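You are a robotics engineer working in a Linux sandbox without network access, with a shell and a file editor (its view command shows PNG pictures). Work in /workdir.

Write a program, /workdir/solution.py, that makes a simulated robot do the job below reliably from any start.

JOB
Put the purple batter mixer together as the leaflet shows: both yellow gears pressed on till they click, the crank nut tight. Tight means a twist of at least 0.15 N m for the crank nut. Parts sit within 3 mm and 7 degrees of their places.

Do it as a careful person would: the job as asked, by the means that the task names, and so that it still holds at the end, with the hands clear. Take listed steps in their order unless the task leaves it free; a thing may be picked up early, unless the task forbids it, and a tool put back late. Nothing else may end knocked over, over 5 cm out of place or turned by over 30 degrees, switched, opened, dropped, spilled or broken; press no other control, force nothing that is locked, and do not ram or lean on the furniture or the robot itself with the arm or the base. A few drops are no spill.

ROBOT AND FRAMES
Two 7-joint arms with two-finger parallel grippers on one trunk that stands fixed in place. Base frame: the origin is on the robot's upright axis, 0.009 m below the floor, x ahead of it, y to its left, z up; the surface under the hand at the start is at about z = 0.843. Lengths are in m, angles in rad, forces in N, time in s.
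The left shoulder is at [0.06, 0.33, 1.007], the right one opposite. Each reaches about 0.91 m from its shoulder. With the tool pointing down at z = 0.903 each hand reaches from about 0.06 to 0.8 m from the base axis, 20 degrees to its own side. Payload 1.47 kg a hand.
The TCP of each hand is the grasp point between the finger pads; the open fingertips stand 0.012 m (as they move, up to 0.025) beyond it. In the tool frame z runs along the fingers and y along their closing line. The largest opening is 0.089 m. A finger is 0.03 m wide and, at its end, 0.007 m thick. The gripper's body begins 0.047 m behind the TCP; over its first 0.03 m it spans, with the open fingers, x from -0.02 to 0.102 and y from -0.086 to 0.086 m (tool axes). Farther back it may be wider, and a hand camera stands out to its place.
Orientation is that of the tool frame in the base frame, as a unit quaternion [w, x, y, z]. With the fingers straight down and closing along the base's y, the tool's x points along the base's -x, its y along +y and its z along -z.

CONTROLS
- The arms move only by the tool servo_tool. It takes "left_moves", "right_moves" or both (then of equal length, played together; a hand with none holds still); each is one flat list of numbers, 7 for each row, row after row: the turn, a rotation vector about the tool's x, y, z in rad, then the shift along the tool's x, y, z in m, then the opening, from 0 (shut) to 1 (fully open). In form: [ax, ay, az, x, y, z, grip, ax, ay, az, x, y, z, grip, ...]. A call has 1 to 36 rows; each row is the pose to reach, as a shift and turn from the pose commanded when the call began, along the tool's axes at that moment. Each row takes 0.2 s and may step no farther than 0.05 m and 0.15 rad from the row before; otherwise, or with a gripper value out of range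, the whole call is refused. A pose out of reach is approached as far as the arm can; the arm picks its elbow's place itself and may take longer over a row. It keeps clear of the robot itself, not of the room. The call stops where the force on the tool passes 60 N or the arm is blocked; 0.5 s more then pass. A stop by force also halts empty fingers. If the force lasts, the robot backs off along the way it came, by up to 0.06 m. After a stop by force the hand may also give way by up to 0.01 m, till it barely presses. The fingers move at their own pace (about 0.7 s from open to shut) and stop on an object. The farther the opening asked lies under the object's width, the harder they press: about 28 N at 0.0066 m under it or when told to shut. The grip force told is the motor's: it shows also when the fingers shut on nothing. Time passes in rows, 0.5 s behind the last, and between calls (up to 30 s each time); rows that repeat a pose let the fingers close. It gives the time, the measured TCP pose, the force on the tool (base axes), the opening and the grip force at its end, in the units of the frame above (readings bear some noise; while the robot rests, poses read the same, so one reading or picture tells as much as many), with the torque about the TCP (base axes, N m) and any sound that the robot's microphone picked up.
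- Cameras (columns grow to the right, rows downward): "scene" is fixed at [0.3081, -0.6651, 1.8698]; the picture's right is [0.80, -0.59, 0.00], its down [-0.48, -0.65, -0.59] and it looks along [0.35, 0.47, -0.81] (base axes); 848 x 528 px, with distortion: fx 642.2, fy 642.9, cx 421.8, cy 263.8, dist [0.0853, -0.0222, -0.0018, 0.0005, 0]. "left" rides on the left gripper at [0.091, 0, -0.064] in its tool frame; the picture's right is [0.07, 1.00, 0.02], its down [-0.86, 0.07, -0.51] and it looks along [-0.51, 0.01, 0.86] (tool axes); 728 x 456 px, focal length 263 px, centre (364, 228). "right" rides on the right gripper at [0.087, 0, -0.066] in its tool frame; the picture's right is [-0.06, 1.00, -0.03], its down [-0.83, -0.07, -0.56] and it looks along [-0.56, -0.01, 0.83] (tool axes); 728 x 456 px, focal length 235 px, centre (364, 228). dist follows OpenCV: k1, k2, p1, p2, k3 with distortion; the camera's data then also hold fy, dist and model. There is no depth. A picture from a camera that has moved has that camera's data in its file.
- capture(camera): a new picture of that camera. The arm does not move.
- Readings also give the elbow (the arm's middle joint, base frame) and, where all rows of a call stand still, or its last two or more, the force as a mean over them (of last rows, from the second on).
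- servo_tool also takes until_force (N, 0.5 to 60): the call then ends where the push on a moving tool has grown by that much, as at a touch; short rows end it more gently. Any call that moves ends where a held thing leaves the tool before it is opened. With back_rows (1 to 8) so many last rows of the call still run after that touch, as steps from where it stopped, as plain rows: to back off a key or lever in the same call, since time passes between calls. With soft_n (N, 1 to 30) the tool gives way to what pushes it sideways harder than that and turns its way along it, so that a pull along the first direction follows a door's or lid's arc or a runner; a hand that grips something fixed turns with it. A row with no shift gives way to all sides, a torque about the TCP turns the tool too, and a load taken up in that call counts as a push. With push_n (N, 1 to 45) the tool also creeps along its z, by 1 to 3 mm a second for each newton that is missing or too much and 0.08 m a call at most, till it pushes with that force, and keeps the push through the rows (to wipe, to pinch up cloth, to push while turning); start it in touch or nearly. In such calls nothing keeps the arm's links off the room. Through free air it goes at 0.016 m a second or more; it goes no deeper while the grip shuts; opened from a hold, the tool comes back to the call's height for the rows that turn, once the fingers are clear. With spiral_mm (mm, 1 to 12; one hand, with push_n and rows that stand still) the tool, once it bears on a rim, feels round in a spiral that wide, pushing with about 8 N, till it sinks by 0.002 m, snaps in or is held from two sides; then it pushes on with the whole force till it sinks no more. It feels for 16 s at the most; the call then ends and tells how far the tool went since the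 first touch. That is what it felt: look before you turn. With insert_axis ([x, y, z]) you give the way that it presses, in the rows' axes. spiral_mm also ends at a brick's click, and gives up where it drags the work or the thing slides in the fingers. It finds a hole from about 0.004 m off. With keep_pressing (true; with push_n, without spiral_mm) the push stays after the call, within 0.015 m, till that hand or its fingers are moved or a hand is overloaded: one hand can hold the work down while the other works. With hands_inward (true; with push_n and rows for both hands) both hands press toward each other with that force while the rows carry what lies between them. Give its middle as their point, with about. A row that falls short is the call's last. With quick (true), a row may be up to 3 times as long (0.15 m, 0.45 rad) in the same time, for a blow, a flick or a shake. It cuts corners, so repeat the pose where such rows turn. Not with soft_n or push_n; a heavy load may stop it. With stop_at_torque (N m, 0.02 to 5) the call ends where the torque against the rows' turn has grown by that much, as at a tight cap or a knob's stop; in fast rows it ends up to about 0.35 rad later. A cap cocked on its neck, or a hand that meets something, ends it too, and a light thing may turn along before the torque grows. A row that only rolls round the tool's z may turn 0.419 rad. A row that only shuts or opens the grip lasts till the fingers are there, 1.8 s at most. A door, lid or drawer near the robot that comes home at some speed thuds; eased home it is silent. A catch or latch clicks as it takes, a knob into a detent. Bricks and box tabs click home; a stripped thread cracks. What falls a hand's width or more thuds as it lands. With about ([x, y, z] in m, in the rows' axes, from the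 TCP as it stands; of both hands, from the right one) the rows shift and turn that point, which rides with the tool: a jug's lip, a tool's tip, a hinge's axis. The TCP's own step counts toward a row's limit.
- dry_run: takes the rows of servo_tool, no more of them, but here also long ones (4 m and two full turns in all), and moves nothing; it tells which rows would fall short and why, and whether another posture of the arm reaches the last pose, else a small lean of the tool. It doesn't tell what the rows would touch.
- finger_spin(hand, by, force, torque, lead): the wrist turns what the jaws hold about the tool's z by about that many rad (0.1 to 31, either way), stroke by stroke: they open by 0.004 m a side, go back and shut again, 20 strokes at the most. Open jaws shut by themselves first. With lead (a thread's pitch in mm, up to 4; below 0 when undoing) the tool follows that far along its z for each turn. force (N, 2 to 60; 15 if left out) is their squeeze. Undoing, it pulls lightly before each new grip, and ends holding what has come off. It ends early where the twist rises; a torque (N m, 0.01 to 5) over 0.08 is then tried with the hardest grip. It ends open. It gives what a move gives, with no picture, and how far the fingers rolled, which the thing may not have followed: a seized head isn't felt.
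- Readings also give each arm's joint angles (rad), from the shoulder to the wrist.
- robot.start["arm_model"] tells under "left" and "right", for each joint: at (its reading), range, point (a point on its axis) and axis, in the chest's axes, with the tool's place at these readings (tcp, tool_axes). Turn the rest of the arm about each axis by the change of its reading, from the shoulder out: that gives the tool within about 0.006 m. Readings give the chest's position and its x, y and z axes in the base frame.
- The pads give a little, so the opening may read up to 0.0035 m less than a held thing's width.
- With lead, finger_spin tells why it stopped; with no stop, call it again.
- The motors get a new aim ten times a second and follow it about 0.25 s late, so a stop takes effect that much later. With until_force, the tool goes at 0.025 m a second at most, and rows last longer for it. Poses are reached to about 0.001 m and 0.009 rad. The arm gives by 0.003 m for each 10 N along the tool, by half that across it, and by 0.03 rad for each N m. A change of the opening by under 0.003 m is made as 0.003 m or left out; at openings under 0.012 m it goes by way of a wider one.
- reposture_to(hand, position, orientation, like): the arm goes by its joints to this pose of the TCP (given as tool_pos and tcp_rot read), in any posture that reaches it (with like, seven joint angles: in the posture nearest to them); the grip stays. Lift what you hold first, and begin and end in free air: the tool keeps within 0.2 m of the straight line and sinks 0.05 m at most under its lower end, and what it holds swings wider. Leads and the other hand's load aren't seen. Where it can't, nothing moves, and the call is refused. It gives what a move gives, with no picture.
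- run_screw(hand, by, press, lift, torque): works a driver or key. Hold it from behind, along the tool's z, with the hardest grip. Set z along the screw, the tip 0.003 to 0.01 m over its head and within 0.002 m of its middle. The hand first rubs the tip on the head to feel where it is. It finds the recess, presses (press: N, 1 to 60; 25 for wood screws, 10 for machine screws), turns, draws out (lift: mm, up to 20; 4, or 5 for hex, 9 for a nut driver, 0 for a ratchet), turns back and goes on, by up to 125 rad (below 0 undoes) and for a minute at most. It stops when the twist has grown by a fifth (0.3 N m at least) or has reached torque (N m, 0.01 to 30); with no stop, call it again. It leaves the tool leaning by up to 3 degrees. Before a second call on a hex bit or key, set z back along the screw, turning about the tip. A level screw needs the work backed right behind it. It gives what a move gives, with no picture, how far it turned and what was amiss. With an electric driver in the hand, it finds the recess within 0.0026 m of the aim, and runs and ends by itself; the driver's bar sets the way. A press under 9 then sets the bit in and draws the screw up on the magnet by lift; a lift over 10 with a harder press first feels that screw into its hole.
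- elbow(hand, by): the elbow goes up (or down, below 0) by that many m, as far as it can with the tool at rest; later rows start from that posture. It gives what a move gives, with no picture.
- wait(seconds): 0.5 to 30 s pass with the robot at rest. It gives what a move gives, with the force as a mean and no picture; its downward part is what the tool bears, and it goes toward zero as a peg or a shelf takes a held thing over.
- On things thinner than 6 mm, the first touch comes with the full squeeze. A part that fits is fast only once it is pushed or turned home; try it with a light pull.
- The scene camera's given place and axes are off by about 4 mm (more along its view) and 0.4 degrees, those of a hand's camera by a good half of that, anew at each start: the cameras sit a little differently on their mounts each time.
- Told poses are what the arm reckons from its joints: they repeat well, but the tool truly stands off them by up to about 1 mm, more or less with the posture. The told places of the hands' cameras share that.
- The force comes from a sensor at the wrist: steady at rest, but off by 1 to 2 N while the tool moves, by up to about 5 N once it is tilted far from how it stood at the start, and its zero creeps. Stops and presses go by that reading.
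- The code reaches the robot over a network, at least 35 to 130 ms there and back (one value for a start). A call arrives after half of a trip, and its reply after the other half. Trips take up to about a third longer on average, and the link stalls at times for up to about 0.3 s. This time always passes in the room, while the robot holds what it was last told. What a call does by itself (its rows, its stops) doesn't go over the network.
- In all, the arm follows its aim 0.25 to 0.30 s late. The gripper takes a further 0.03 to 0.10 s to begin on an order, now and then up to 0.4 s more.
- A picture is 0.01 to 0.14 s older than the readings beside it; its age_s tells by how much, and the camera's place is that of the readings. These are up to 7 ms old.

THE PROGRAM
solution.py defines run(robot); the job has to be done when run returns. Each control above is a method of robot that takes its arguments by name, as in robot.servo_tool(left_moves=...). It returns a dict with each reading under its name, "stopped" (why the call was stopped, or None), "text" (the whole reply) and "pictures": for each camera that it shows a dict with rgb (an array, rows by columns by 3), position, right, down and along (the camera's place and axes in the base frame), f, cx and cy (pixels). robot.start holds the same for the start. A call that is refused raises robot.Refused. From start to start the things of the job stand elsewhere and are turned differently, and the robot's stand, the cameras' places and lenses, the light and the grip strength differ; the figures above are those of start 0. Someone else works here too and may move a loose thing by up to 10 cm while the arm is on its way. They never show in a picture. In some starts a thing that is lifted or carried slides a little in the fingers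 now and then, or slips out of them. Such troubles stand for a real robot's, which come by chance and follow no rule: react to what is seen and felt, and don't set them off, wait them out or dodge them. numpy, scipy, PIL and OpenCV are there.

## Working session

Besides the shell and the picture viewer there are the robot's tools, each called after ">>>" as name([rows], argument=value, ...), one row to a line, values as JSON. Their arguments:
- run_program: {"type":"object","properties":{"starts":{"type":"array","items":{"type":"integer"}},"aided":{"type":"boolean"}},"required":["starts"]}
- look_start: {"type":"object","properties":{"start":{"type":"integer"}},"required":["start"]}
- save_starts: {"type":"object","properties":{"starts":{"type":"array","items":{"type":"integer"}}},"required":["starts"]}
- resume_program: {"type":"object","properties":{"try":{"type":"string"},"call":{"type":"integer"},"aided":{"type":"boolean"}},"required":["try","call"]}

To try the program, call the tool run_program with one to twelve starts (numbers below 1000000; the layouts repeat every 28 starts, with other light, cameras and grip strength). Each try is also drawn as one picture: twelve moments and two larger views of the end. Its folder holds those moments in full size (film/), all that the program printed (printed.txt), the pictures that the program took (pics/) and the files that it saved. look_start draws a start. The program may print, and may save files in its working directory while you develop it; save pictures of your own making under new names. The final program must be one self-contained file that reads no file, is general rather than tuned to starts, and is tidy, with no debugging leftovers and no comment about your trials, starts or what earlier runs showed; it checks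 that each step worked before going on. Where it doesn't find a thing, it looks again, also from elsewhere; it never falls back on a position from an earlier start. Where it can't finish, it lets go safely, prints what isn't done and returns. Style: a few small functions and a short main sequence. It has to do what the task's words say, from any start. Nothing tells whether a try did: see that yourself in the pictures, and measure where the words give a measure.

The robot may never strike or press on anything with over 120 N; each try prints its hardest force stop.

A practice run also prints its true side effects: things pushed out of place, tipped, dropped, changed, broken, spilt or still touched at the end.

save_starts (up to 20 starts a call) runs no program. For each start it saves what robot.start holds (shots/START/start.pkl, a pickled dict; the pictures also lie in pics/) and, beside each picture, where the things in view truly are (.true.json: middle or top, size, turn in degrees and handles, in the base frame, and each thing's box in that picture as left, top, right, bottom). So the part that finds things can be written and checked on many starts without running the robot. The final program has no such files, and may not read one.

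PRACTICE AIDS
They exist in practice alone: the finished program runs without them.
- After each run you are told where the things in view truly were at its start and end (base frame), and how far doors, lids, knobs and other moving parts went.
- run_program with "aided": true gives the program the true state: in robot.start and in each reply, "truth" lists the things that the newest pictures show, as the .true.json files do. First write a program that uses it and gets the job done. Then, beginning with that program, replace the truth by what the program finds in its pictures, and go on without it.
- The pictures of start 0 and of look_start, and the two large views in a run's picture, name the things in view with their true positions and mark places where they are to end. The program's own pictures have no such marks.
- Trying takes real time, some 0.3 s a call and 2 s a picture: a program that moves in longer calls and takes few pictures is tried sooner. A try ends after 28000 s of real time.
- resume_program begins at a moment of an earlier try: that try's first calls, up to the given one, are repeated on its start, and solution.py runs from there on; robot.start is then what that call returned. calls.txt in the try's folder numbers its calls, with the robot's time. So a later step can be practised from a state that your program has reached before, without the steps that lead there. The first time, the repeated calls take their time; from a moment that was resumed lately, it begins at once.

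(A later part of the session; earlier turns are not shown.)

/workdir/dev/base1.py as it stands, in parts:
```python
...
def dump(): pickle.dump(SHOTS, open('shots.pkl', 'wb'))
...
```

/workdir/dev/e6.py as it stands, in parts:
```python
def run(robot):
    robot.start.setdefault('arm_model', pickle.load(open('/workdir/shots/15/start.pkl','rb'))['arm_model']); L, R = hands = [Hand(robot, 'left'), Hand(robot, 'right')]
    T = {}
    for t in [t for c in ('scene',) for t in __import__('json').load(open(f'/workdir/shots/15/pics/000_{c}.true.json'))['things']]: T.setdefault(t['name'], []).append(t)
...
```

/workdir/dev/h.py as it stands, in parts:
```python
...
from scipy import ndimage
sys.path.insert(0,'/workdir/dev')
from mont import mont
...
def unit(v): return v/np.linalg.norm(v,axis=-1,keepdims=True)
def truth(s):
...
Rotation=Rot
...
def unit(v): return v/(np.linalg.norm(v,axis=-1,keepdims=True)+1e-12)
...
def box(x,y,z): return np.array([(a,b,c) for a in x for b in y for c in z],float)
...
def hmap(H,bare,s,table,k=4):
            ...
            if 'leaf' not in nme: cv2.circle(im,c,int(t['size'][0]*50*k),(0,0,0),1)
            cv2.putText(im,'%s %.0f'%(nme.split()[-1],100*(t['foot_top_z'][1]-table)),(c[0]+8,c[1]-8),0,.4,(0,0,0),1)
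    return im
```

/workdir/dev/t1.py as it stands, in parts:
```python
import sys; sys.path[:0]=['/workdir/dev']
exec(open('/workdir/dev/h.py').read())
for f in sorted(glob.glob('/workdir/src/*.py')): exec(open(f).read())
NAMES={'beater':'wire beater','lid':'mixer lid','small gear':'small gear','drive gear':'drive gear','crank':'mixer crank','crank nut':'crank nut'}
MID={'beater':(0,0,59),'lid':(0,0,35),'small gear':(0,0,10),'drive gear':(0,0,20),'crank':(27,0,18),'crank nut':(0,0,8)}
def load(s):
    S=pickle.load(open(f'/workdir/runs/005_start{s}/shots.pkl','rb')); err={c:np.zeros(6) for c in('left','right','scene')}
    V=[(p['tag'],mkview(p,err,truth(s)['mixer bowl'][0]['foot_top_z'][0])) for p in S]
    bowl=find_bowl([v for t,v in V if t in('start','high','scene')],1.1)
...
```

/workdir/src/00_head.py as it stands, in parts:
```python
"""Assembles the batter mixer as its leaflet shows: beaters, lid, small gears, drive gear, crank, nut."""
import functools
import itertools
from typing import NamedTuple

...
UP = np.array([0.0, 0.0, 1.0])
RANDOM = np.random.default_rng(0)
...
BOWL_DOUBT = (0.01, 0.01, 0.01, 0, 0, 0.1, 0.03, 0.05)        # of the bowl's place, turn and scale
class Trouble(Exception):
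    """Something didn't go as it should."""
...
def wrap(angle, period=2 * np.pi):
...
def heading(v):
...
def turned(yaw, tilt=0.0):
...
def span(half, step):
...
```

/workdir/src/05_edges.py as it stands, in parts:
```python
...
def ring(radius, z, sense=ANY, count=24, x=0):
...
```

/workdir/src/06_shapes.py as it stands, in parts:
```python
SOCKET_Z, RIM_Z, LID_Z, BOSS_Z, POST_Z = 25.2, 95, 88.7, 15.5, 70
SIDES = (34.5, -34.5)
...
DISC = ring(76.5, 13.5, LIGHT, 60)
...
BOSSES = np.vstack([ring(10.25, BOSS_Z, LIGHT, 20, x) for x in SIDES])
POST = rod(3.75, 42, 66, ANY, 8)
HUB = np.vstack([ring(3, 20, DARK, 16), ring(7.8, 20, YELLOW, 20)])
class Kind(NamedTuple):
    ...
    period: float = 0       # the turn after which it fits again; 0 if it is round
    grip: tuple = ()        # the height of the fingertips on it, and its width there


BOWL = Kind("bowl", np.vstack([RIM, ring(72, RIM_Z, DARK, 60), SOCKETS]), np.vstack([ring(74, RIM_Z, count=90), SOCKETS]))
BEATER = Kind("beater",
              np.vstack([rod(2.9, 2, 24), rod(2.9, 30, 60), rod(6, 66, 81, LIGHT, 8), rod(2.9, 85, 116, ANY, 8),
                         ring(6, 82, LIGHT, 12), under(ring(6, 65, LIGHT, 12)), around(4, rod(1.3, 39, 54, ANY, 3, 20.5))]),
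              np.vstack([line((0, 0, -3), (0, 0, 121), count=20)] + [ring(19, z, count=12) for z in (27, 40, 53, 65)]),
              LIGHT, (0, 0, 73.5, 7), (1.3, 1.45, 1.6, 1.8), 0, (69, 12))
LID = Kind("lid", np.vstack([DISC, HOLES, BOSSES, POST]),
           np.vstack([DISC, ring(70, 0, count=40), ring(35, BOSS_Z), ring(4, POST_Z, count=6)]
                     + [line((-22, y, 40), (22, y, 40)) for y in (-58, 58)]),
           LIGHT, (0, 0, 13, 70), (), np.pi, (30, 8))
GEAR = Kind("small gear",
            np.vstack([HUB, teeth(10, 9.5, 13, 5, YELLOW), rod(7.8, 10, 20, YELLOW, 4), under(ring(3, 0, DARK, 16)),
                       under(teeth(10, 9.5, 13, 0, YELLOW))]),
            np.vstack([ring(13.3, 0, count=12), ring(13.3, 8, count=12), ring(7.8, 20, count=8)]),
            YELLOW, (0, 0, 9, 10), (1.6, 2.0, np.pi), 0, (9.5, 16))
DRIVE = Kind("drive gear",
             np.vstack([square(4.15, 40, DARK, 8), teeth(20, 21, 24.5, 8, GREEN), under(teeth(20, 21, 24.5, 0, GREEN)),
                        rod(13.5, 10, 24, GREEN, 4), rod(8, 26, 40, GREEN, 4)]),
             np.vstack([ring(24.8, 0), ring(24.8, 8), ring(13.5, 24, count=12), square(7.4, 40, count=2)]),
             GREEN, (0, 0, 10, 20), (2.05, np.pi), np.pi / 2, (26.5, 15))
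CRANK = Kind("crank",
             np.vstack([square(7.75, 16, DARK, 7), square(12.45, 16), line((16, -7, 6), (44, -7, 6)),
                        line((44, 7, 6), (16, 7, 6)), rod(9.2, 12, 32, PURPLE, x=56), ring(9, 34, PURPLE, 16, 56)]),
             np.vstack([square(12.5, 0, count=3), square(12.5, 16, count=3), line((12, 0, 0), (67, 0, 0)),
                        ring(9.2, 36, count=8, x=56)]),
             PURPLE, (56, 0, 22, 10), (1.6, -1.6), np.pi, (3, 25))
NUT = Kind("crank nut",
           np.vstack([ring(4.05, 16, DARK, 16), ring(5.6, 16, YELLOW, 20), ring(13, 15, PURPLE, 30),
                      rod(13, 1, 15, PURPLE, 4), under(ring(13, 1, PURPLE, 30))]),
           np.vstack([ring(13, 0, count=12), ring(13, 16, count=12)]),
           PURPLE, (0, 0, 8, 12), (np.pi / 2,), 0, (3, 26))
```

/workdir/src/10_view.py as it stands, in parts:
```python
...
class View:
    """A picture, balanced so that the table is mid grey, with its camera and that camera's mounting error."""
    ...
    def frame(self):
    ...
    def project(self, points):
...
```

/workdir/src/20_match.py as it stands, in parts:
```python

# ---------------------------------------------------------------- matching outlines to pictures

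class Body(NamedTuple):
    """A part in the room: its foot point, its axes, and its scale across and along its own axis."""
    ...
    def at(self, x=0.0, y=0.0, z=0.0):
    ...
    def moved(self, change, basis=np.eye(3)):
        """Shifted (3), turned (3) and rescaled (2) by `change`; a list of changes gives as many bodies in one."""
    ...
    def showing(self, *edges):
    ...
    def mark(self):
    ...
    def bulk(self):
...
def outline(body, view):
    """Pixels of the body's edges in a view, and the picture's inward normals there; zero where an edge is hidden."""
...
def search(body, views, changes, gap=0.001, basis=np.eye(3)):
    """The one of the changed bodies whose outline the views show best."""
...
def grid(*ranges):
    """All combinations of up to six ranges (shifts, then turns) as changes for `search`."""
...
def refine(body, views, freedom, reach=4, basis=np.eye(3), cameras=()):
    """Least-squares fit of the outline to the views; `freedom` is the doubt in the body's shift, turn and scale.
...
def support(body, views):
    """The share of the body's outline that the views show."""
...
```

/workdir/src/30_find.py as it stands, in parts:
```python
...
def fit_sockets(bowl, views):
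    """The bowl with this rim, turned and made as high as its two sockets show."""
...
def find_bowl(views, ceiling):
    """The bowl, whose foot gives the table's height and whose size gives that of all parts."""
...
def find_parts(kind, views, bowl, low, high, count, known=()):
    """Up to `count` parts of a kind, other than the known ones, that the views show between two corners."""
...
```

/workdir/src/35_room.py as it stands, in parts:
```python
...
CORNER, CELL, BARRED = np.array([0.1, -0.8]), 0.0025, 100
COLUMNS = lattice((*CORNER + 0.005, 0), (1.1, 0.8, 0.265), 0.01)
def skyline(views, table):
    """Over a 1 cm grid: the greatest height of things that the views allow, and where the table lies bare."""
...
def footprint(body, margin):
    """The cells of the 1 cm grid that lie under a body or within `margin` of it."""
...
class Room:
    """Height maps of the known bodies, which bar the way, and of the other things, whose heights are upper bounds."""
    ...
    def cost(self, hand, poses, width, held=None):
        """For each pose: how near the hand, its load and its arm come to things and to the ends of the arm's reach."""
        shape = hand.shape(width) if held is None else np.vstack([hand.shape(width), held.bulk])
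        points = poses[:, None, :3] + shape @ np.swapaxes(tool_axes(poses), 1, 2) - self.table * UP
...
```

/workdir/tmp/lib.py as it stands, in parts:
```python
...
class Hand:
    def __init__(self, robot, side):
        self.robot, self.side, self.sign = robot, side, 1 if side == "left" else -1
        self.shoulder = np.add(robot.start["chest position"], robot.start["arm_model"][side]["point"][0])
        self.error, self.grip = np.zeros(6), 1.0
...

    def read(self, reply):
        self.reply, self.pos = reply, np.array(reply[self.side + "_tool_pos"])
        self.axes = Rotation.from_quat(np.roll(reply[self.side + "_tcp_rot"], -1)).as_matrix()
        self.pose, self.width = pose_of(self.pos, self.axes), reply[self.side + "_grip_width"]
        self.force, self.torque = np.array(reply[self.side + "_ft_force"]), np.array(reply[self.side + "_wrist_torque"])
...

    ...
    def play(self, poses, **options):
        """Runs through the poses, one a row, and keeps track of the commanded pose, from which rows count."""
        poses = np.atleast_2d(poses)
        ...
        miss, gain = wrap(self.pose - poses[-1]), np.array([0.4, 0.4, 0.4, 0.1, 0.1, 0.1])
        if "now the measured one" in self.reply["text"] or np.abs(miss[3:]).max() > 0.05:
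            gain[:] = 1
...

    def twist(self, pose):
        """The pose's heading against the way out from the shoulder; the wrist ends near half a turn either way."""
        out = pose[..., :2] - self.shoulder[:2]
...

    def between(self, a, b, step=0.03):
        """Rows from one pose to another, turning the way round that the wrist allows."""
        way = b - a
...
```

```bash
cd /workdir && cat > src/40_hand.py <<'E'


# ---------------------------------------------------------------- the hands
# A pose is x, y, z of the TCP, the heading of the camera's side, the fingers' lean toward it, and their lean sideways.

FLIP = np.diag([1.0, -1.0, -1.0])
OPENING, TIP = 0.089, 0.025         # the widest opening; how far nearly shut fingertips stand beyond the TCP


def tool_axes(pose):
    angles = np.asarray(pose, float)[..., 3:] * (1, -1, 1)
    return (Rotation.from_euler("ZYX", angles.reshape(-1, 3)).as_matrix() @ FLIP).reshape(angles.shape + (3,))


def pose_of(pos, axes):
    angles = Rotation.from_matrix((axes @ FLIP).reshape(-1, 3, 3)).as_euler("ZYX") * (1, -1, 1)
    return np.concatenate([pos, angles.reshape(pos.shape)], -1)


def raised(pose, by):
    return pose + np.r_[by * UP, 0, 0, 0]


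def hand_shape(width):
    """Points on the fingers, the gripper's body and the camera, in the tool frame."""
    finger = ((0, 25), (7, 25), (0, 12), (13, 12), (13, 0), (13, -10), (13, -20), (26, -27), (38, -35), (50, -42))
    solids = [box(span(15, 7.5), np.multiply((1, -1), 500 * width + y), [z]) for y, z in finger]
    solids += [box(span(28, 14), span(52, 13), [-46]), box((-36, 36), span(52, 13), (-75, -100, -130, -160)),
               box([-64], span(18, 18), (-84, -105, -125)), box(range(44, 115, 14), span(22, 11), [-64]),
               box([114], span(22, 11), (-85, -105))]
    return np.vstack(solids) / 1000


class Hand:
    def __init__(self, robot, side):
        self.robot, self.side, self.sign = robot, side, 1 if side == "left" else -1
        self.shoulder = np.add(robot.start["chest position"], robot.start["arm_model"][side]["point"][0])
        self.error, self.grip, self.held, self.clicks = np.zeros(6), 1.0, None, 0
        self.read(robot.start)
        self.aim = self.pose

    def read(self, reply):
        self.reply, self.pos = reply, np.array(reply[self.side + "_tool_pos"])
        self.axes = Rotation.from_quat(np.roll(reply[self.side + "_tcp_rot"], -1)).as_matrix()
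        self.pose, self.width = pose_of(self.pos, self.axes), reply[self.side + "_grip_width"]
        self.clicks += bool(re.search("heard.*(snap|click)", reply["text"]))

    @property
    def load(self):
        """The held part where it is in the room; `held` is the same in the tool frame."""
        return self.held._replace(pos=self.pos + self.axes @ self.held.pos, axes=self.axes @ self.held.axes)

    @load.setter
    def load(self, part):
        self.held = part._replace(pos=(part.pos - self.pos) @ self.axes, axes=self.axes.T @ part.axes)

    def look(self, table):
        """A new view, with the fingers and the gripper's body masked out."""
        self.read(self.robot.capture(camera=self.side))
        half, tip = self.width / 2, TIP + 0.002 if self.width < 0.08 else 0.015
        solids = [box((-0.02, 0.031), (-0.06, 0.06), (-0.08, -0.044))]
        for s in (1, -1):
            solids.append(box((-0.017, 0.017), (s * (half - 0.001), s * (half + 0.012)), (-0.03, tip)))
            solids.append(box((-0.02, 0.022), (s * half, s * (half + 0.04)), (-0.08, tip - 0.037)))
        return View(self.reply["pictures"][self.side], self.error, table, [self.pos + s @ self.axes.T for s in solids])

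    def twist(self, pose):
        """The pose's heading against the way out from the shoulder; the wrist ends near half a turn either way."""
        return wrap(pose[..., 3] - heading(pose[..., :3] - 0.247 * tool_axes(pose)[..., 2] - self.shoulder))

    def arm(self, poses):
        """For each pose: how near the arm is to its limits, and points along its wrist."""
        along = tool_axes(poses)[..., 2]
        flange = poses[:, :3] - 0.247 * along
        outward = unit((flange - self.shoulder) * (1, 1, 0))
        wrist = flange - 0.076 * unit(outward - along * (outward * along).sum(1, keepdims=True))
        out = wrist - self.shoulder
        limits = ((np.linalg.norm(out, axis=1), 0.59, 0.642), (-np.hypot(out[:, 0], out[:, 1]), -0.22, -0.13),
                  (abs(self.twist(poses)), 2.0, 2.7), (-wrist[:, 0], -0.22, -0.12))
        strain = sum(np.interp(value, (easy, end, end + 0.005, end + 1), (0, 1.5, BARRED, 50 * BARRED))
                     for value, easy, end in limits)
        return strain, np.stack([flange + 0.06 * along, flange, flange - 0.04 * along, wrist], 1)

    def play(self, poses, **options):
        """Runs through the poses, one a row, and keeps track of the commanded pose, from which rows count."""
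        poses, axes = np.array(poses), tool_axes(self.aim)
        turns = Rotation.from_matrix(axes.T @ tool_axes(poses)).as_rotvec()
        rows = np.c_[turns, (poses[:, :3] - self.aim[:3]) @ axes, np.full(len(poses), self.grip)]
        self.read(self.robot.servo_tool(**{self.side + "_moves": rows.ravel().tolist()}, **options))
        miss, gain = wrap(self.pose - poses[-1]), np.array([0.4, 0.4, 0.4, 0.1, 0.1, 0.1])
        if "now the measured one" in self.reply["text"] or np.abs(miss[3:]).max() > 0.05:
            gain[:] = 1
        elif options or np.linalg.norm(miss[:3]) > 0.002:
            gain = np.r_[np.full(2, np.linalg.norm(miss[:2]) > 0.002), 1, 0, 0, 0]
        self.aim = poses[-1] + gain * miss
        if self.held and (self.width < 0.002 or "left the tool" in self.reply["text"]):
            self.held = None
            raise Trouble("the part slipped out of the fingers")
        return self.reply["stopped"]

    def between(self, a, b, step):
        """Rows from one pose to another, turning the way round that the wrist allows."""
        way, twist = b - a, self.twist(b) - self.twist(a)
        way[3] = twist + wrap(way[3] - twist)
        count = int(max(np.linalg.norm(way[:3]) / step, np.abs(way[3:]).sum() / 0.14)) + 1
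        return a + np.arange(1, count + 1)[:, None] / count * way

    def move(self, pose, step=0.015, **options):
        """Goes straight to a pose; tells whether one of the options ended the move before that."""
        rows = self.between(self.aim, np.asarray(pose, float), step)
        stopped = any(self.play(chunk, **options) for chunk in np.array_split(rows, len(rows) // 36 + 1))
        if not options and (stopped or np.linalg.norm(self.pos - rows[-1, :3]) > 0.01):
            raise Trouble(f"the {self.side} hand didn't get to its pose")
        return stopped

    def touch(self, pose, force=3):
        return self.move(pose, 0.0015, until_force=force)

    def jaws(self, width):
        self.grip, self.held = min(width / OPENING, 1), None
        self.play([self.aim] * 2)

    def press(self, force, poses=None, **options):
        """Pushes straight down, standing still or running through the poses."""
        down = (-UP @ tool_axes(self.aim)).tolist()
        return self.play([self.aim] * 8 if poses is None else poses, push_n=force, insert_axis=down, **options)
E
cat > src/50_plan.py <<'E'


# ---------------------------------------------------------------- grips

PLAY = 0.018        # by how much the jaws open wider than a part


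def pinch(anchor, depth, yaw, lean):
    """The pose at which the pads reach `depth` below a point and have it midway between their edges."""
    pose, slope, side = np.array([0, 0, 0, yaw, lean, 0.0]), np.tan(abs(lean)) + 1e-9, 1 if lean >= 0 else -1
    ahead = (min(depth / slope, 0.03 / np.cos(lean) - depth * slope) - depth * slope) / 2
    pose[:3] = anchor - turned(yaw) @ (side * ahead, 0, depth) - tool_axes(pose) @ (-side * 0.015, 0, TIP)
    return pose


def grips(part, table):
    """The poses in which a hand can take a part, standing or fallen, and the part's width between the pads."""
    if part.tilt < 0.6:
        width, heights = part.kind.grip
        yaws = np.arange(len(heights)) * 2 * np.pi / len(heights) + part.yaw * (len(heights) == 4)
        poses = [pinch(part.at(z=z) + 0.004 * UP, 0.004, yaw, lean)
                 for z, yaw in zip(heights, yaws) for lean in (0, 0.25, 0.5, 0.75, 1)]
    else:
        width, x, z = part.kind.fallen_grip
        anchor, footward = part.at(x, 0, z), heading(-part.axes[:, 2] if part.tilt < 2.8 else part.pos)
        poses = [pinch(anchor, min(0.011, anchor[2] - table - 0.003), footward + back, lean)
                 for back in (0, np.pi) for lean in (-0.6, -0.3, 0, 0.3, 0.6, 0.8, 1, 1.08, 1.16)]
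    return np.array(poses), width * part.scale[0]


def spun(body, turns, spots=None):
    """The body turned about the upright by each of the angles, as many bodies in one; also moved to each spot."""
    axes = Rotation.from_rotvec(np.outer(turns, UP)).as_matrix()
    if spots is None:
        return body._replace(pos=np.tile(body.pos, (len(axes), 1)), axes=axes @ body.axes)
    base = np.r_[body.bulk[:, :2].mean(0), body.bulk[:, 2].min()]
    pos = spots[:, None] + axes @ (body.pos - base)
    return body._replace(pos=pos.reshape(-1, 3), axes=np.tile(axes @ body.axes, (len(spots), 1, 1)))


def carried(poses, part, goals):
    """For each goal and each grip on the part: the hand's pose once the part is at that goal."""
    turns = goals.axes @ part.axes.T
    pos = goals.pos[:, None] + (poses[:, :3] - part.pos) @ np.swapaxes(turns, 1, 2)
    return pose_of(pos, turns[:, None] @ tool_axes(poses))


def righted(part):
    """A fallen part turned toward upright, as far as a hand near the table can turn it."""
    footward = heading(-part.axes[:, 2] if part.tilt < 2.8 else part.pos)
    return part.moved(np.r_[0, 0, 0, turned(footward)[:, 1] * min(part.tilt, 1.7)])
E
cat > src/55_steps.py <<'E'


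# ---------------------------------------------------------------- the leaflet's steps

class Step(NamedTuple):
    """Heights are those of the part's foot over the bowl's foot, in the outlines' units."""
    kind: Kind
    x: float
    entry: float            # from here on the part is lowered by feel
    seat: float
    force: float            # the push that takes it home
    mixer: np.ndarray       # what shows of the mixer before this step

    def goal(self, mixer):
        return Body(self.kind, mixer.at(self.x, 0, self.seat), mixer.axes, mixer.scale)

    def goals(self, mixer):
        return spun(self.goal(mixer), np.arange(0, 6.28, self.kind.period or np.pi / 12))


COVERED = shifted(np.vstack([DISC, BOSSES, POST]), 0, LID_Z)
GEARED = np.vstack([shifted(np.vstack([DISC, POST[2:-2]]), 0, LID_Z)] + [shifted(HUB, x, 104) for x in SIDES])
STEPS = [*(Step(BEATER, x, 30, 5, 0, BOWL.edges) for x in SIDES),
         Step(LID, 0, 127, LID_Z, 12, BOWL.edges),
         *(Step(GEAR, x, 127, 104, 45, COVERED) for x in SIDES),
         Step(DRIVE, 0, 163, 104.3, 5, GEARED),
         Step(CRANK, 0, 170, 128.3, 6, GEARED),
         Step(NUT, 0, 175, 149, 0, GEARED)]
E
cat > src/60_bench.py <<'E'


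# ---------------------------------------------------------------- the table as far as it is known

SWEEP = ((0.36, 0.38, 0.35), (0.5, 0.46, 0.6), (0.66, 0.36, 0.6), (0.66, 0.12, 0.6), (0.48, 0.07, 0.6), (0.35, 0.12, 0.35))
RELAY = 4       # the cost of setting a part down to take it anew


class Bench:
    def __init__(self, robot):
        self.robot, self.hands = robot, [Hand(robot, "left"), Hand(robot, "right")]
        self.table = min(hand.pos[2] for hand in self.hands) - 0.3
        self.clutter, self.bare = np.zeros(COLUMNS.shape[:2]), None
        self.mixer, self.loose, self.done = None, [], []

    def bodies(self, without=None):
        fitted = [step.goal(self.mixer) for step in self.done]
        return [self.mixer, *fitted, *(part for part in self.loose if part is not without)]

    def room(self, without=None):
        return Room(self.table, self.clutter, self.bodies(without))

    def replace(self, old, *new):
        self.loose = [part for part in self.loose if part is not old] + list(new)

    # ---- getting about

    def go(self, hand, pose):
        """Takes a hand to a pose by the clearest of many routes."""
        room, routes = self.room(), []
        far = np.linalg.norm((pose - hand.aim)[:2]) > 0.14
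        for k in range(100):
            ends = np.array([hand.aim, pose])
            ends[:, 2] = max(*ends[:, 2], self.table + 0.2 * far) + k % 5 * 0.05
            ends[:, :2] += unit(hand.shoulder[:2] - ends[:, :2]) * RANDOM.uniform(0, 0.002 * k, (2, 1)) * (k > 4)
            middle = np.median(hand.between(*ends, 0.01), 0) + RANDOM.normal(0, 0.001 * k, 6) * (1, 1, 0, 0, 2, 0)
            stops = [hand.aim, ends[0], *[middle] * (k > 40), ends[1], pose]
            rows = np.vstack([hand.between(a, b, 0.012) for a, b in itertools.pairwise(stops)])
            cost = room.cost(hand, rows, hand.width, hand.held)
            routes.append((cost.sum() + 0.15 * len(rows), cost.max() - cost[[0, -1]].max(), stops))
            if not far and routes[-1][1] < 0.3:
                break
        for stop in min(routes, key=lambda route: route[0])[2][1:]:
            if np.abs(wrap(stop - hand.aim)).max() > 0.002:
                hand.move(stop, 0.03)

    def near(self, hand, pose):
        """The free pose that is nearest to this one."""
        shifts = grid(span(0.14, 0.02), span(0.14, 0.02), (0, 0.02, 0.05))
        cost = self.room().cost(hand, pose + shifts, hand.width, hand.held)
        return pose + shifts[np.argmin(cost + 25 * np.linalg.norm(shifts, axis=1))]

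    def park(self, hand):
        if abs(hand.aim[1]) < 0.4 or hand.aim[0] > 0.42 or hand.aim[2] < self.table + 0.3:
            self.go(hand, np.array([0.36, 0.48 * hand.sign, self.table + 0.32, 0, 0, 0]))

    def make_way(self, hand):
        self.park(self.hands[hand is self.hands[0]])

    def look_from(self, hand, poses):
        self.make_way(hand)
        views = []
        for pose in poses:
            self.go(hand, self.near(hand, np.array(pose)))
            views.append(hand.look(self.table))
        return views

    def glance(self, hand, pose, aside=0.05):
        """Views from either side of a pose."""
        back = -0.03 if pose[4] > -0.3 else 0.03
        return self.look_from(hand, [pose + np.r_[turned(pose[3]) @ (back, y, 0.01), 0, 0, 0] for y in (aside, -aside)])

    # ---- looking round

    def find_mixer(self):
        """Spreads the arms and finds the bowl, from higher up if need be."""
        views, height = [hand.look(self.table) for hand in self.hands], max(hand.pos[2] for hand in self.hands) + 0.04
        for hand in self.hands:
            hand.move(np.r_[hand.aim[:2], height, hand.aim[3:]], 0.03)
            hand.move(np.r_[0.44, 0.28 * hand.sign, height, hand.aim[3:]], 0.03)
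        for inward in (0, 0.5, -0.4):
            for hand in self.hands:
                hand.move((0.44, 0.28 * hand.sign, height, -inward * hand.sign, 0.6, 0), 0.03)
                views.append(hand.look(self.table))
            views.append(View(self.robot.capture(camera="scene")["pictures"]["scene"], np.zeros(6), self.table))
            bowl = find_bowl(views, height)
            if max(support(refine(bowl, [view], BOWL_DOUBT[:3]), [view]) for view in views) > SURE:
                self.mixer, self.table = bowl, bowl.pos[2]
                return
        raise Trouble("the bowl isn't to be seen")

    def sweep(self):
        return [view for hand in self.hands for view in self.look_from(
            hand, [(x, y * hand.sign, self.table + 0.32, 0, lean, 0) for x, y, lean in SWEEP])]

    def calibrate(self, views):
        """Fits the bowl together with the mounting errors of the hands' cameras."""
        for reach in (8, 4):
            bowl = fit_sockets(self.mixer, views)
            self.mixer = refine(bowl, views, BOWL_DOUBT, reach, cameras=[hand.error for hand in self.hands])
        self.table = self.mixer.pos[2]

    def circle_bowl(self, hand):
        """Close views of the bowl from several sides."""
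        out = heading(self.mixer.pos - hand.shoulder)
        sides = ((-2, 0), (-0.7, 0.5), (0.7, 0), (2, -0.2))
        return self.look_from(hand, [np.r_[self.mixer.pos + 0.18 * UP, out + turn, lean, 0] for turn, lean in sides])

    def take_stock(self, views):
        """Finds the parts that are still to be fitted, and maps whatever else stands on the table."""
        self.loose, kinds = [], [step.kind for step in STEPS[len(self.done):]]
        for _, group in itertools.groupby(kinds, id):
            kind, *more = group
            self.loose += find_parts(kind, views, self.mixer, (0.22, -0.7), (1.02, 0.7), 1 + len(more), self.bodies()[1:])
        self.clutter, self.bare = skyline(views, self.table)
        for body in self.bodies():
            self.clutter[footprint(body, 0.025)] = 0
            self.bare |= footprint(body, 0.025)

    def survey(self):
        """Looks the whole table over; the first time, it calibrates the cameras too."""
        if self.bare is None:
            self.find_mixer()
            views = self.sweep()
            self.calibrate(views)
            self.take_stock(views)
            self.calibrate(views + [view for hand in self.hands[::-1] for view in self.circle_bowl(hand)])
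        else:
            views = self.sweep()
            self.track_mixer(views)
        self.take_stock(views)

    def track_mixer(self, views):
        """Brings the mixer's place up to date; tells by how far it had moved."""
        before = self.mixer.showing(STEPS[min(len(self.done), len(STEPS) - 1)].mixer)
        mixer = track(before, views)
        if support(mixer, views) < SURE:
            other = search(before, views, grid(span(0.12, 0.006), span(0.12, 0.006)), 0.008)
            other = refine(other, views, (0.01, 0.01), reach=12)
            other = track(search(other, views, grid(0, 0, 0, 0, 0, span(1.57, 0.03)), 0.002), views)
            mixer = max(mixer, other, key=lambda body: support(body, views))
        if support(mixer, views) < LIKELY:
            raise Trouble("the mixer isn't to be seen")
        self.mixer = mixer
        return np.linalg.norm(mixer.pos - before.pos)

    def track_part(self, part, views):
        """The part where it is now, at or near its last place."""
        found = [track(part, views)]
        if support(found[0], views) < SURE:
            low, high = part.mark[:2] - 0.14, part.mark[:2] + 0.14
            found += find_parts(part.kind, views, self.mixer, low, high, 1, self.bodies(part)[1:])
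        best = max(found, key=lambda body: support(body, views))
        if support(best, views) < LIKELY:
            raise Trouble(f"the {part.kind.name} isn't where it was")
        self.replace(part, best)
        return best

    # ---- choosing a hand and a grip

    def rests(self, part):
        """The part set down on free spots in the middle of the table, in several headings."""
        free = self.bare & ~np.any([footprint(body, 0.01) for body in self.bodies(part)], 0)
        need = np.ptp(part.bulk[:, :2], axis=0).max() / 2 + 0.03
        spots = COLUMNS[::4, ::4, 0].reshape(-1, 3) + (self.table + 0.012) * UP
        tight = np.maximum(need - 0.01 * ndimage.distance_transform_edt(free)[::4, ::4].ravel(), 0)
        order = np.argsort(np.linalg.norm(spots[:, :2] - (0.5, 0), axis=1) + 30 * tight + RANDOM.uniform(0, 0.2, len(spots)))
        return spun(part, np.arange(0, 6.28, np.pi / 5), spots[order[:14]])

    def costs(self, room, hand, poses, width):
        """What it costs to go down to these poses, and to come up again."""
        flat = poses.reshape(-1, 6)
        cost = room.cost(hand, flat, width + PLAY) + hand.arm(raised(flat, 0.07))[0] + 0.5 * abs(flat[:, 4])
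        return (cost + BARRED * (abs(flat[:, 5]) > 0.5)).reshape(poses.shape[:-1])

    def plan(self, part, step):
        """The cheapest way to the part's seat: its cost, the hand, the grip, and where to set the part down first."""
        room, (poses, width) = self.room(part), grips(part, self.table)

        def costs(goals, leaning=0):
            ends = carried(poses, part, goals)
            return np.array([self.costs(room, hand, ends, width) + leaning * abs(ends[..., 4]) for hand in self.hands])

        take = costs(spun(part, [0])) + RANDOM.uniform(0, 0.2, len(poses))
        finish = costs(step.goals(self.mixer), 0 if part.kind is BEATER else 30).min(1, keepdims=True)
        total, rests = take + finish, None
        if part.tilt > 0.6 and part.kind is not BEATER:
            rests = self.rests(righted(part))
            total = take + costs(rests) + RELAY
        elif total.min() > RELAY:
            spots = self.rests(part)
            there = costs(spots)
            relayed = take + there + (there + finish).min((0, 2))[:, None] + RELAY
            if relayed.min() < total.min():
                total, rests = relayed, spots
        hand, spot, grip = np.unravel_index(total.argmin(), total.shape)
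        rest = rests and rests._replace(pos=rests.pos[spot], axes=rests.axes[spot])
        return Plan(total.min(), self.hands[hand], part, poses[grip], rest)


class Plan(NamedTuple):
    cost: float
    hand: Hand
    part: Body
    grip: np.ndarray
    rest: Body      # where the part is to be set down on its way; None if it goes straight to its seat
E
cat > src/70_work.py <<'E'


# ---------------------------------------------------------------- handling parts

PROBES = np.vstack([np.zeros((1, 3)), ring(1.3, 0, count=6)[:, :3], ring(2.7, 0, count=10)[:, :3]]) / 1000


def bringing(hand, goals):
    """The hand's poses that bring its load to each of the goals."""
    return carried(hand.pose[None], hand.load, goals)[:, 0]


def check_grip(bench, hand):
    """Sees whether the part has slid in the fingers."""
    view = hand.look(bench.table)
    basis = turned(hand.pose[3])
    part = search(hand.load, [view], grid(0, span(0.001, 0.001), span(0.012, 0.001)), basis=basis)
    hand.load = refine(part, [view], (0.0003, 0.001, 0.003, 0.003, 0.01, 0.03), basis=basis)


def pick_up(bench, plan):
    """Takes the part as planned; tells False, with nothing taken, if it no longer lies as it did."""
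    hand, table = plan.hand, bench.table
    hover = np.r_[plan.grip[:2], plan.part.bulk[:, 2].max() + 0.05, plan.grip[3:]]
    hand.jaws(grips(plan.part, table)[1] + PLAY)
    views = bench.glance(hand, hover)
    bench.go(hand, hover)
    part = bench.track_part(plan.part, views + [hand.look(table)])
    poses, width = grips(part, table)
    changes = np.abs(wrap(poses - plan.grip)) @ (10, 10, 10, 1, 1, 1)
    if changes.min() > 0.3:
        return False
    grip = poses[changes.argmin()]
    hand.move(np.r_[grip[:2], hover[2] - 0.01, grip[3:]])
    if hand.touch(grip, 5) and hand.pos[2] > grip[2] + 0.003:
        raise Trouble(f"the fingers met something beside the {part.kind.name}")
    hand.jaws(0)
    if abs(hand.width + 0.001 - width) > 0.004:
        raise Trouble(f"the fingers didn't get the {part.kind.name}")
    hand.load = part
    bench.replace(part)
    hand.move(raised(hand.aim, 0.04), 0.008)
    return True


def let_go(hand):
    """Opens the jaws a little and draws them up till they are clear of the part."""
    top = hand.load.bulk[:, 2].max()
    hand.jaws(hand.width + 0.014)
    hand.move(np.r_[hand.aim[:2], top + 0.04, hand.aim[3:]], 0.008)


def set_down(bench, hand, rest):
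    pose = bringing(hand, spun(rest, [0]))[0]
    bench.go(hand, raised(pose, 0.02))
    check_grip(bench, hand)
    hand.touch(raised(pose, -0.025))
    bench.loose.append(hand.load)
    let_go(hand)


def fetch(bench, step):
    """Gets the step's part into a hand that can fit it, by way of the table if it has to be turned or passed on."""
    for _ in range(6):
        plans = [bench.plan(part, step) for part in bench.loose if part.kind is step.kind]
        if not plans:
            raise Trouble(f"the {step.kind.name} isn't to be seen")
        plan = min(plans, key=lambda p: p.cost)
        if plan.cost >= BARRED:
            raise Trouble(f"no hand can get at the {step.kind.name}")
        if pick_up(bench, plan):
            if plan.rest is None:
                return plan.hand
            set_down(bench, plan.hand, plan.rest)
    raise Trouble(f"the {step.kind.name} doesn't come to lie so that it can be fitted")


def line_up(bench, hand, step):
    """Brings the held part over its seat, by a fresh look at both; gives the pose in which it will be seated."""
    for _ in range(3):
        poses = bringing(hand, step.goals(bench.mixer))
        choice = bench.costs(bench.room(), hand, poses, hand.width).argmin()
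        top = max(body.bulk[:, 2].max() for body in bench.bodies()[:len(bench.done) + 1])
        lift = top + 0.015 - step.goal(bench.mixer).pos[2]
        views = bench.glance(hand, raised(poses[choice], lift), 0.13 if step.kind is LID else 0.05)
        if bench.track_mixer(views) < 0.01:
            break
    bench.go(hand, raised(bringing(hand, step.goals(bench.mixer))[choice], lift))
    check_grip(bench, hand)
    return bringing(hand, step.goals(bench.mixer))[choice]


def lower(hand, pose, depth):
    """Lowers the held part by feel over its last `depth`; where it meets a rim, tries again a little aside."""
    for offset in PROBES:
        aside = pose + np.r_[offset, 0, 0, 0]
        hand.move(raised(aside, depth))
        hand.touch(raised(aside, -0.004))
        if hand.pos[2] < pose[2] + depth / 2:
            return
    raise Trouble(f"the {hand.held.kind.name} doesn't find its way in")


def push_home(hand, step, pose):
    """Presses the part onto its seat: a small gear till it clicks, others rocking till their teeth or flats meet."""
    clicks = hand.clicks
    for rock in (0, 0.05, 0.15, 0.3):
        if step.force:
            turns = rock * np.sin(np.linspace(0, 2 * np.pi, 16)) * (step.kind is not LID)
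            hand.press(step.force, carried(hand.aim[None], hand.load, spun(hand.load, turns))[:, 0])
            hand.press(1)
        if hand.clicks > clicks if step.kind is GEAR else hand.pos[2] < pose[2] + 0.003:
            return
    raise Trouble(f"the {step.kind.name} doesn't go home")


def screw_on(bench, hand, pose):
    """Turns the nut down stroke by stroke, slowly and pressing hard toward the end, so that the lid stays put."""
    turns, width, total = span(6, 0.05), hand.width, 0
    for _ in range(30):
        nut = hand.load
        arc = carried(hand.aim[None], nut, spun(nut, turns))[:, 0]
        jumps = np.cumsum(hand.arm(arc)[0] > BARRED / 2)
        free = turns[jumps == jumps[len(turns) // 2]][2:-1]
        if total:
            hand.jaws(width + 0.012)
            for chunk in np.array_split(arc[(turns >= 0) & (turns <= free[-1])][::-2][::-1], 2):
                hand.play(chunk)
            hand.jaws(0)
            hand.load = nut
        stroke = free[-1] * bool(total) - free[0]
        while stroke > 0.05:
            rate, force = (0.12, 10) if total < 20 and hand.pos[2] > pose[2] + 0.002 else (0.03, 25)
            count = min(36, int(stroke / rate) + 1)
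            rows = carried(hand.aim[None], nut, spun(nut, -np.minimum(rate * np.arange(1, count + 1), stroke)))[:, 0]
            if hand.press(force, rows, stop_at_torque=0.25):
                hand.press(1)
                if hand.pos[2] > pose[2] + 0.003:
                    raise Trouble("the nut jams before it is down")
                return
            stroke, total = stroke - rate * count, total + rate * count
        hand.press(1)
        total += 0.01
        if total > 60:
            break
    raise Trouble("the nut doesn't get tight")


def fit(bench, step):
    hand = fetch(bench, step)
    pose = line_up(bench, hand, step)
    lower(hand, pose, (step.entry - step.seat) * bench.mixer.scale[1])
    if step.kind is NUT:
        screw_on(bench, hand, pose)
    else:
        push_home(hand, step, pose)
    bench.done.append(step)
    let_go(hand)


def clear_hands(bench):
    """Puts down whatever a hand still holds and takes both out of the way."""
    for hand in sorted(bench.hands, key=lambda h: h.pos[2]):
        if hand.held:
            hand.move(raised(hand.aim, 0.06), until_force=10)
            rests = bench.rests(hand.load)
            best = bench.costs(bench.room(), hand, bringing(hand, rests), hand.width).argmin()
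            set_down(bench, hand, rests._replace(pos=rests.pos[best], axes=rests.axes[best]))
        elif hand.pos[2] < bench.table + 0.25:
            hand.jaws(hand.width + 0.014)
            hand.move(raised(hand.aim, 0.06), until_force=10)
        bench.park(hand)


def run(robot):
    bench = Bench(robot)
    for _ in range(6):
        try:
            if bench.bare is not None:
                clear_hands(bench)
            bench.survey()
            for step in STEPS[len(bench.done):]:
                fit(bench, step)
            break
        except (Trouble, robot.Refused) as trouble:
            print(f"Looking again, since {trouble}.")
    with contextlib.suppress(Trouble, robot.Refused):
        clear_hands(bench)
    missing = [step.kind.name for step in STEPS[len(bench.done):]]
    print("Not fitted: " + ", ".join(missing) if missing else "The mixer is put together.")
E
python3 - <<'E'
import re
def sub(f,a,b,n=1):
    s=open(f).read(); assert a in s,(f,a); open(f,'w').write(s.replace(a,b))
sub('/workdir/src/00_head.py','import functools\nimport itertools\n','import contextlib\nimport functools\nimport itertools\nimport re\n')
open('/workdir/src/05_edges.py','a').write('''

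def shifted(edges, x, z):
    return edges + np.r_[x, 0, z, np.zeros(8)]
''')
f='/workdir/src/06_shapes.py'
sub(f,"    grip: tuple = ()        # the height of the fingertips on it, and its width there\n","    grip: tuple = ()        # its width between the pads, and the fingertips' height at even turns round it\n    fallen_grip: tuple = ()     # that width, and x and z of the pads' middle, when it lies\n")
sub(f,"0, (69, 12))","0, (12, (69,) * 16), (12, 0, 86))")
sub(f,"np.pi, (30, 8))","np.pi, (7.5, (30,) * 16))")
sub(f,"0, (9.5, 16))","0, (15.6, (10,) * 16), (25, 0, 14))")
sub(f,"np.pi / 2, (26.5, 15))","np.pi / 2, (14.8, (26.5,) * 4), (49, 0, 14))")
sub(f,"np.pi, (3, 25))","np.pi, (25, (3, 8) * 2), (18.5, 56, 27))")
sub(f,"0, (3, 26))","0, (25.5, (3,) * 16), (25.5, 0, 14))")
open('/workdir/src/20_match.py','a').write('''

def track(body, views):
    """The body fitted anew where it has moved by a few mm at most."""
    near, lean = span(0.006, 0.0015), 0.1 * (body.tilt > 0.2)
    body = search(body, views, grid(near, near, span(0.003, 0.003), 0, 0, span(0.06, 0.06)), 0.0015)
    return refine(body, views, (0.003, 0.003, 0.002, lean, lean, 0.05), reach=5)
''')
sub('/workdir/src/35_room.py','hand.shape(width) if held is None else np.vstack([hand.shape(width), held.bulk])','hand_shape(width) if held is None else np.vstack([hand_shape(width), held.bulk])')
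E
cat > dev/hook.py <<'E'


# ---- development hooks
import pickle, time, traceback, os
LOG, SHOTS, FITS, TRUTH = open('log.txt', 'w'), [], [], [[]]
NAMES={'beater':'wire beater','lid':'mixer lid','small gear':'small gear','drive gear':'drive gear','crank':'mixer crank','crank nut':'crank nut','bowl':'mixer bowl'}
MID={'beater':(0,0,59),'lid':(0,0,35),'small gear':(0,0,10),'drive gear':(0,0,20),'crank':(27.4,0,18),'crank nut':(0,0,8),'bowl':(0,0,47.5)}
def log(*a): print(*a, file=LOG, flush=True)
def r(x, n=1, k=1000): return np.round(np.asarray(x, float) * k, n).tolist()
def off(b):
    c = b.at(*MID[b.kind.name]); ts = [t for t in TRUTH[0] if t['name'] == NAMES[b.kind.name]]
    s = f'{b.kind.name} at {r(c, 0)} yaw {np.degrees(b.yaw):.0f} tilt {np.degrees(b.tilt):.0f}'
    if not ts: return s
    t = min(ts, key=lambda t: np.linalg.norm(c - t['centre']))
    return s + f' ERR {r(c - t["centre"])} true yaw {t["yaw"]} tilt {t["tilt"]}'
def wrapped(owner, name, after=None, before=None):
    get, put = (owner.__getitem__, owner.__setitem__) if isinstance(owner, dict) else (lambda n: getattr(owner, n), lambda n, v: setattr(owner, n, v))
    f = get(name)
    def g(*a, **k):
        if before: before(*a, **k)
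        out = f(*a, **k)
        if after: after(out, *a, **k)
        return out
    put(name, g)
CALLS = [0]
def _read(_, s, rep):
    if rep.get('truth'): TRUTH[0] = rep['truth']
    extra = [l[:150] for l in rep['text'].split('\n') if not l.startswith(('left_', 'right_', 'chest', 't:', 'truth')) and 'joints allow' not in l and 'icture' not in l]
    log('   .', CALLS[0], rep.get('t'), s.side[0], r(s.pos), r(s.pose[3:], 3, 1), 'F', rep[s.side + '_ft_force'], 'T', rep[s.side + '_wrist_torque'], 'w', r(s.width), 'q', r(rep[s.side + '_joint angles'], 1, 1), 'e', rep[s.side + '_elbow'][2], extra or '')
def _view(_, s, picture, error, table, hidden=()):
    s.n = len(SHOTS); SHOTS.append((picture, error, table, hidden))
def draw(tag, bodies, views, size=300):
    for v in views:
        px = np.vstack([outline(b, v)[0][outline(b, v)[1].any(1)] for b in bodies] + [v.project(bodies[0].mark[None])])
        c = (px.min(0) + px.max(0)) / 2; h = min(400, np.ptp(px, axis=0).max() / 2 + 15); k = size / 2 / h
        im = cv2.warpAffine(v.data['rgb'][:, :, ::-1], np.array([[k, 0, size / 2 - k * c[0]], [0, k, size / 2 - k * c[1]]]), (size, size), flags=cv2.INTER_CUBIC)
        im = np.clip(im * (215 / max(60, np.percentile(im, 99.5))), 0, 255).astype(np.uint8)
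        for q in (px - c) * k + size / 2: cv2.circle(im, (int(round(q[0])), int(round(q[1]))), 1, (0, 0, 255), -1)
        cv2.putText(im, f'{tag} #{v.n}', (3, 14), 0, 0.5, (255, 255, 0), 2)
        os.makedirs('fits', exist_ok=True); cv2.imwrite(f'fits/{v.n:03d}.png', im)
    FITS.append((tag, [(b.kind.name, b.pos, b.axes, b.scale) for b in bodies], [v.n for v in views], TRUTH[0]))
G, LAST = globals(), {}
wrapped(Hand, 'read', _read); wrapped(View, '__init__', _view)
wrapped(Hand, 'look', lambda v, *a: LAST.update(view=v))
wrapped(Trouble, '__init__', lambda _, s, *a: log('TROUBLE', CALLS[0], *a))
wrapped(Bench, 'calibrate', lambda _, s, V: log('calibrated', off(s.mixer), r(s.mixer.scale, 3), [r(h.error) for h in s.hands]))
wrapped(Bench, 'take_stock', lambda _, s, V: ([log('stock', off(b), '%.2f' % support(b, V)) for b in s.loose], LAST.update(clutter=s.clutter, bare=s.bare)))
wrapped(Bench, 'plan', lambda p, s, part, step: log('plan', CALLS[0], part.kind.name, '%.1f' % p.cost, p.hand.side, r(p.grip, 2, 1), p.rest and r(p.rest.pos, 0)))
wrapped(Bench, 'track_part', lambda b, s, part, V: (draw('part', [b], V), log('part', [v.n for v in V], off(b), 'moved', r(b.mark - part.mark), '%.2f' % support(b, V))))
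wrapped(Bench, 'track_mixer', lambda d, s, V: (draw('mixer', [s.mixer], V[:3]), log('mixer', [v.n for v in V], off(s.mixer), 'moved', r(d), '%.2f' % support(s.mixer, V))))
wrapped(G, 'check_grip', lambda _, b, h: (draw('held', [h.load], [LAST['view']]), log('held', LAST['view'].n, off(h.load), 'slid', r(h.held.mark - LAST['held'].mark), r(Rotation.from_matrix(h.held.axes @ LAST['held'].axes.T).as_rotvec()), '%.2f' % support(h.load, [LAST['view']]))), lambda b, h: LAST.update(held=h.held))
wrapped(G, 'lower', lambda _, h, pose, d: log('lowered', CALLS[0], r(h.pos - pose[:3])))
wrapped(G, 'push_home', lambda _, h, s, pose: log('home', CALLS[0], r(h.pos - pose[:3])))
wrapped(G, 'screw_on', lambda _, b, h, pose: log('tight', CALLS[0], r(h.pos - pose[:3])))
class Counted:
    def __init__(s, robot): s.robot = robot
    def __getattr__(s, n):
        f = getattr(s.robot, n)
        if n in ('start', 'Refused'): return f
        def g(**k):
            CALLS[0] += 1
            try: return f(**k)
            except s.robot.Refused as e: log('REFUSED', n, str(e)[:300]); raise
        return g
_run = run
def run(robot):
    t0 = time.process_time()
    try: _run(Counted(robot))
    except Exception: log(traceback.format_exc()); raise
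    finally:
        pickle.dump((SHOTS, FITS, LAST.get('clutter'), LAST.get('bare')), open('views.pkl', 'wb')); log('cpu', time.process_time() - t0)
E
cat > dev/p1.py <<'E'
# offline planner check from the truth
import sys; sys.path[:0]=['/workdir/dev']
exec(open('/workdir/dev/h.py').read())
for f in sorted(glob.glob('/workdir/src/*.py')): exec(open(f).read())
NAMES={'beater':'wire beater','lid':'mixer lid','small gear':'small gear','drive gear':'drive gear','crank':'mixer crank','crank nut':'crank nut'}
MID={'beater':(0,0,59),'lid':(0,0,35),'small gear':(0,0,10),'drive gear':(0,0,20),'crank':(27,0,18),'crank nut':(0,0,8)}
class R: pass
for s in map(int,sys.argv[1:]):
    T=truth(s)
    if 'mixer bowl' not in T: continue
    rb=R(); rb.start=pickle.load(open(f'/workdir/shots/{s}/start.pkl','rb')); B=Bench(rb); t=T['mixer bowl'][0]; B.table=t['foot_top_z'][0]
    B.mixer=Body(BOWL,np.r_[t['centre'][:2],B.table],turned(np.radians(t['yaw'])),np.array([t['size'][0]/150,t['size'][2]/95]))
    B.bare=(COLUMNS[...,0,0]>.3)&(COLUMNS[...,0,0]<.8)&(abs(COLUMNS[...,0,1])<.5)
    for k in (BEATER,LID,GEAR,DRIVE,CRANK,NUT):
        for t in T.get(NAMES[k.name],[])[:2]:
            b=Body(k,np.zeros(3),turned(np.radians(t['yaw']),np.radians(t['tilt'])),B.mixer.scale); B.loose.append(b._replace(pos=t['centre']-b.at(*MID[k.name])))
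    o=[]; t0=time.time()
    for step in STEPS:
        w=''
        for _ in range(3):
            ps=[B.plan(p,step) for p in B.loose if p.kind is step.kind]
            if not ps: break
            p=min(ps,key=lambda p:p.cost); w+=f'{p.hand.side[0].upper()}{p.cost:.0f}/{p.grip[4]:.1f}'+'>'*bool(p.rest)
            B.replace(p.part,*([p.rest._replace(pos=p.rest.pos-.012*UP)] if p.rest else []))
            if not p.rest: break
        o.append(w); B.done.append(step)
    print(s,*o,'t%.0f'%(time.time()-t0))
E
python3 dev/p1.py $(seq 0 27)
```

```text
0 L1/0.2 L1/0.5 R5/0.5>R0/0.0 R1/0.0 L1/0.0 R5/0.2>R1/0.0 R5/0.2>R1/0.0 R1/0.0 t2
1 L1/0.2 L1/0.5 R0/0.0 R1/0.0 R1/0.0 L1/0.0 R1/0.0 R7/1.0>R1/0.0 t2
3 R6/0.6>L2/1.2 L7/0.6>R2/1.2 L0/0.0 L1/0.0 L3/0.0 L1/0.0 R1/0.0 R5/0.2>R1/0.0 t2
4 R5/0.0>R1/1.2 L6/0.3>L2/1.0 R0/0.0 R1/0.0 R1/0.0 R1/0.0 R1/0.0 L1/0.0 t1
5 L1/1.2 L6/0.0>L2/1.2 R0/0.0 R1/0.0 R7/1.0>L1/0.0 R1/0.0 R7/1.0>R1/0.0 R1/0.0 t2
6 R1/1.2 L7/-0.3>R2/1.2 R0/0.0 R1/0.0 L5/0.0>R1/0.0 L5/0.2>R1/0.0 R1/0.0 R149/0.2>R1/0.0 t3
8 L1/1.2 L2/1.1 L0/0.0 R1/0.0 L1/0.0 L2/0.0 L1/0.0 L1/0.0 t1
9 L1/0.8 L1/0.8 R0/0.0 R1/0.0 L1/0.0 L1/0.0 R1/0.0 L1/0.0 t1
10 L1/0.5 L1/0.2 R8/0.2 R11/0.2 L6/0.2>R2/0.0 R9/0.2 R9/0.2 L11/0.2 t4
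11 R0/0.0 L1/0.8 R1/0.0 R1/0.0 L7/0.2>R2/0.0 R1/0.0 R1/0.0 R2/0.0 t2
12 L6/0.8>R2/1.2 L7/1.0>R3/1.2 R9/0.2 R10/0.2 R17/1.0>R10/0.2 L14/0.2>R9/0.2 L13/0.5>R9/0.2 L13/0.0>R9/0.2 t5
13 L5/0.8 L5/0.8 L0/0.0 L1/0.0 L1/0.0 L1/0.0 R5/0.5>L1/0.0 R5/0.2>L1/0.0 t2
14 R3/1.0 L6/0.0>L2/1.1 R0/0.0 R1/0.0 R1/0.0 R5/0.5>L1/0.0 L1/0.0 L1/0.0 t1
15 L0/0.0 R1/0.2 R0/0.0 R1/0.0 R1/0.0 L5/0.2>R1/0.0 R1/0.0 R1/0.0 t1
16 L5/0.0>L1/1.2 L6/-0.3>L2/1.2 L0/0.0 L1/0.0 L1/0.0 L1/0.0 L1/0.0 R1/0.0 t1
17 R2/1.2 R3/0.8 R0/0.0 R1/0.0 R3/0.0 L7/1.0>R1/0.0 R3/0.0 R1/0.0 t1
18 L3/1.0 L5/0.8 R5/0.2>R0/0.0 L1/0.0 L1/0.0 L1/0.0 R5/0.5>R1/0.0 R1/0.0 t2
19 L1/1.2 L2/0.8 R0/0.0 L1/0.0 L1/0.0 R3/0.0 L1/0.0 R5/0.8>L1/0.0 t1
20 L1/1.2 L6/0.6>R2/1.2 R0/0.0 R1/0.0 L1/0.0 R2/0.0 L1/0.0 L1/0.0 t1
21 L0/0.0 L0/0.0 L2/0.0 L1/0.0 L5/0.5>L1/0.0 L1/0.0 L127/0.0 R5/0.2>L1/0.0 t3
22 L3/1.0 L5/0.0>R2/1.2 R1/0.0 L1/0.0 L5/0.5>L1/0.0 R3/0.0 L1/0.0 L6/1.0>L1/0.0 t3
23 L0/0.0 R1/0.5 R0/0.0 L1/0.0 L1/0.0 R1/0.0 R5/0.5>L1/0.0 R1/0.0 t1
24 L2/1.1 L2/1.0 R0/0.0 R1/0.0 R1/0.0 L5/0.0>R1/0.0 R1/0.0 R5/0.5>R1/0.0 t2
25 L2/-0.3 R3/0.8 R0/0.0 L1/0.0 R3/0.0 L1/0.0 R1/0.0 L5/0.5>L1/0.0 t1
26 L1/0.2 L1/0.5 R0/0.0 R3/0.0 L2/0.0 L1/0.0 R5/0.8>R1/0.0 L5/0.2>R1/0.0 t2
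27 R3/1.2 R6/0.0>R2/1.1 R0/0.0 R1/0.0 R3/0.0 L5/0.2>R1/0.0 R3/0.0 R3/0.0 t1
```

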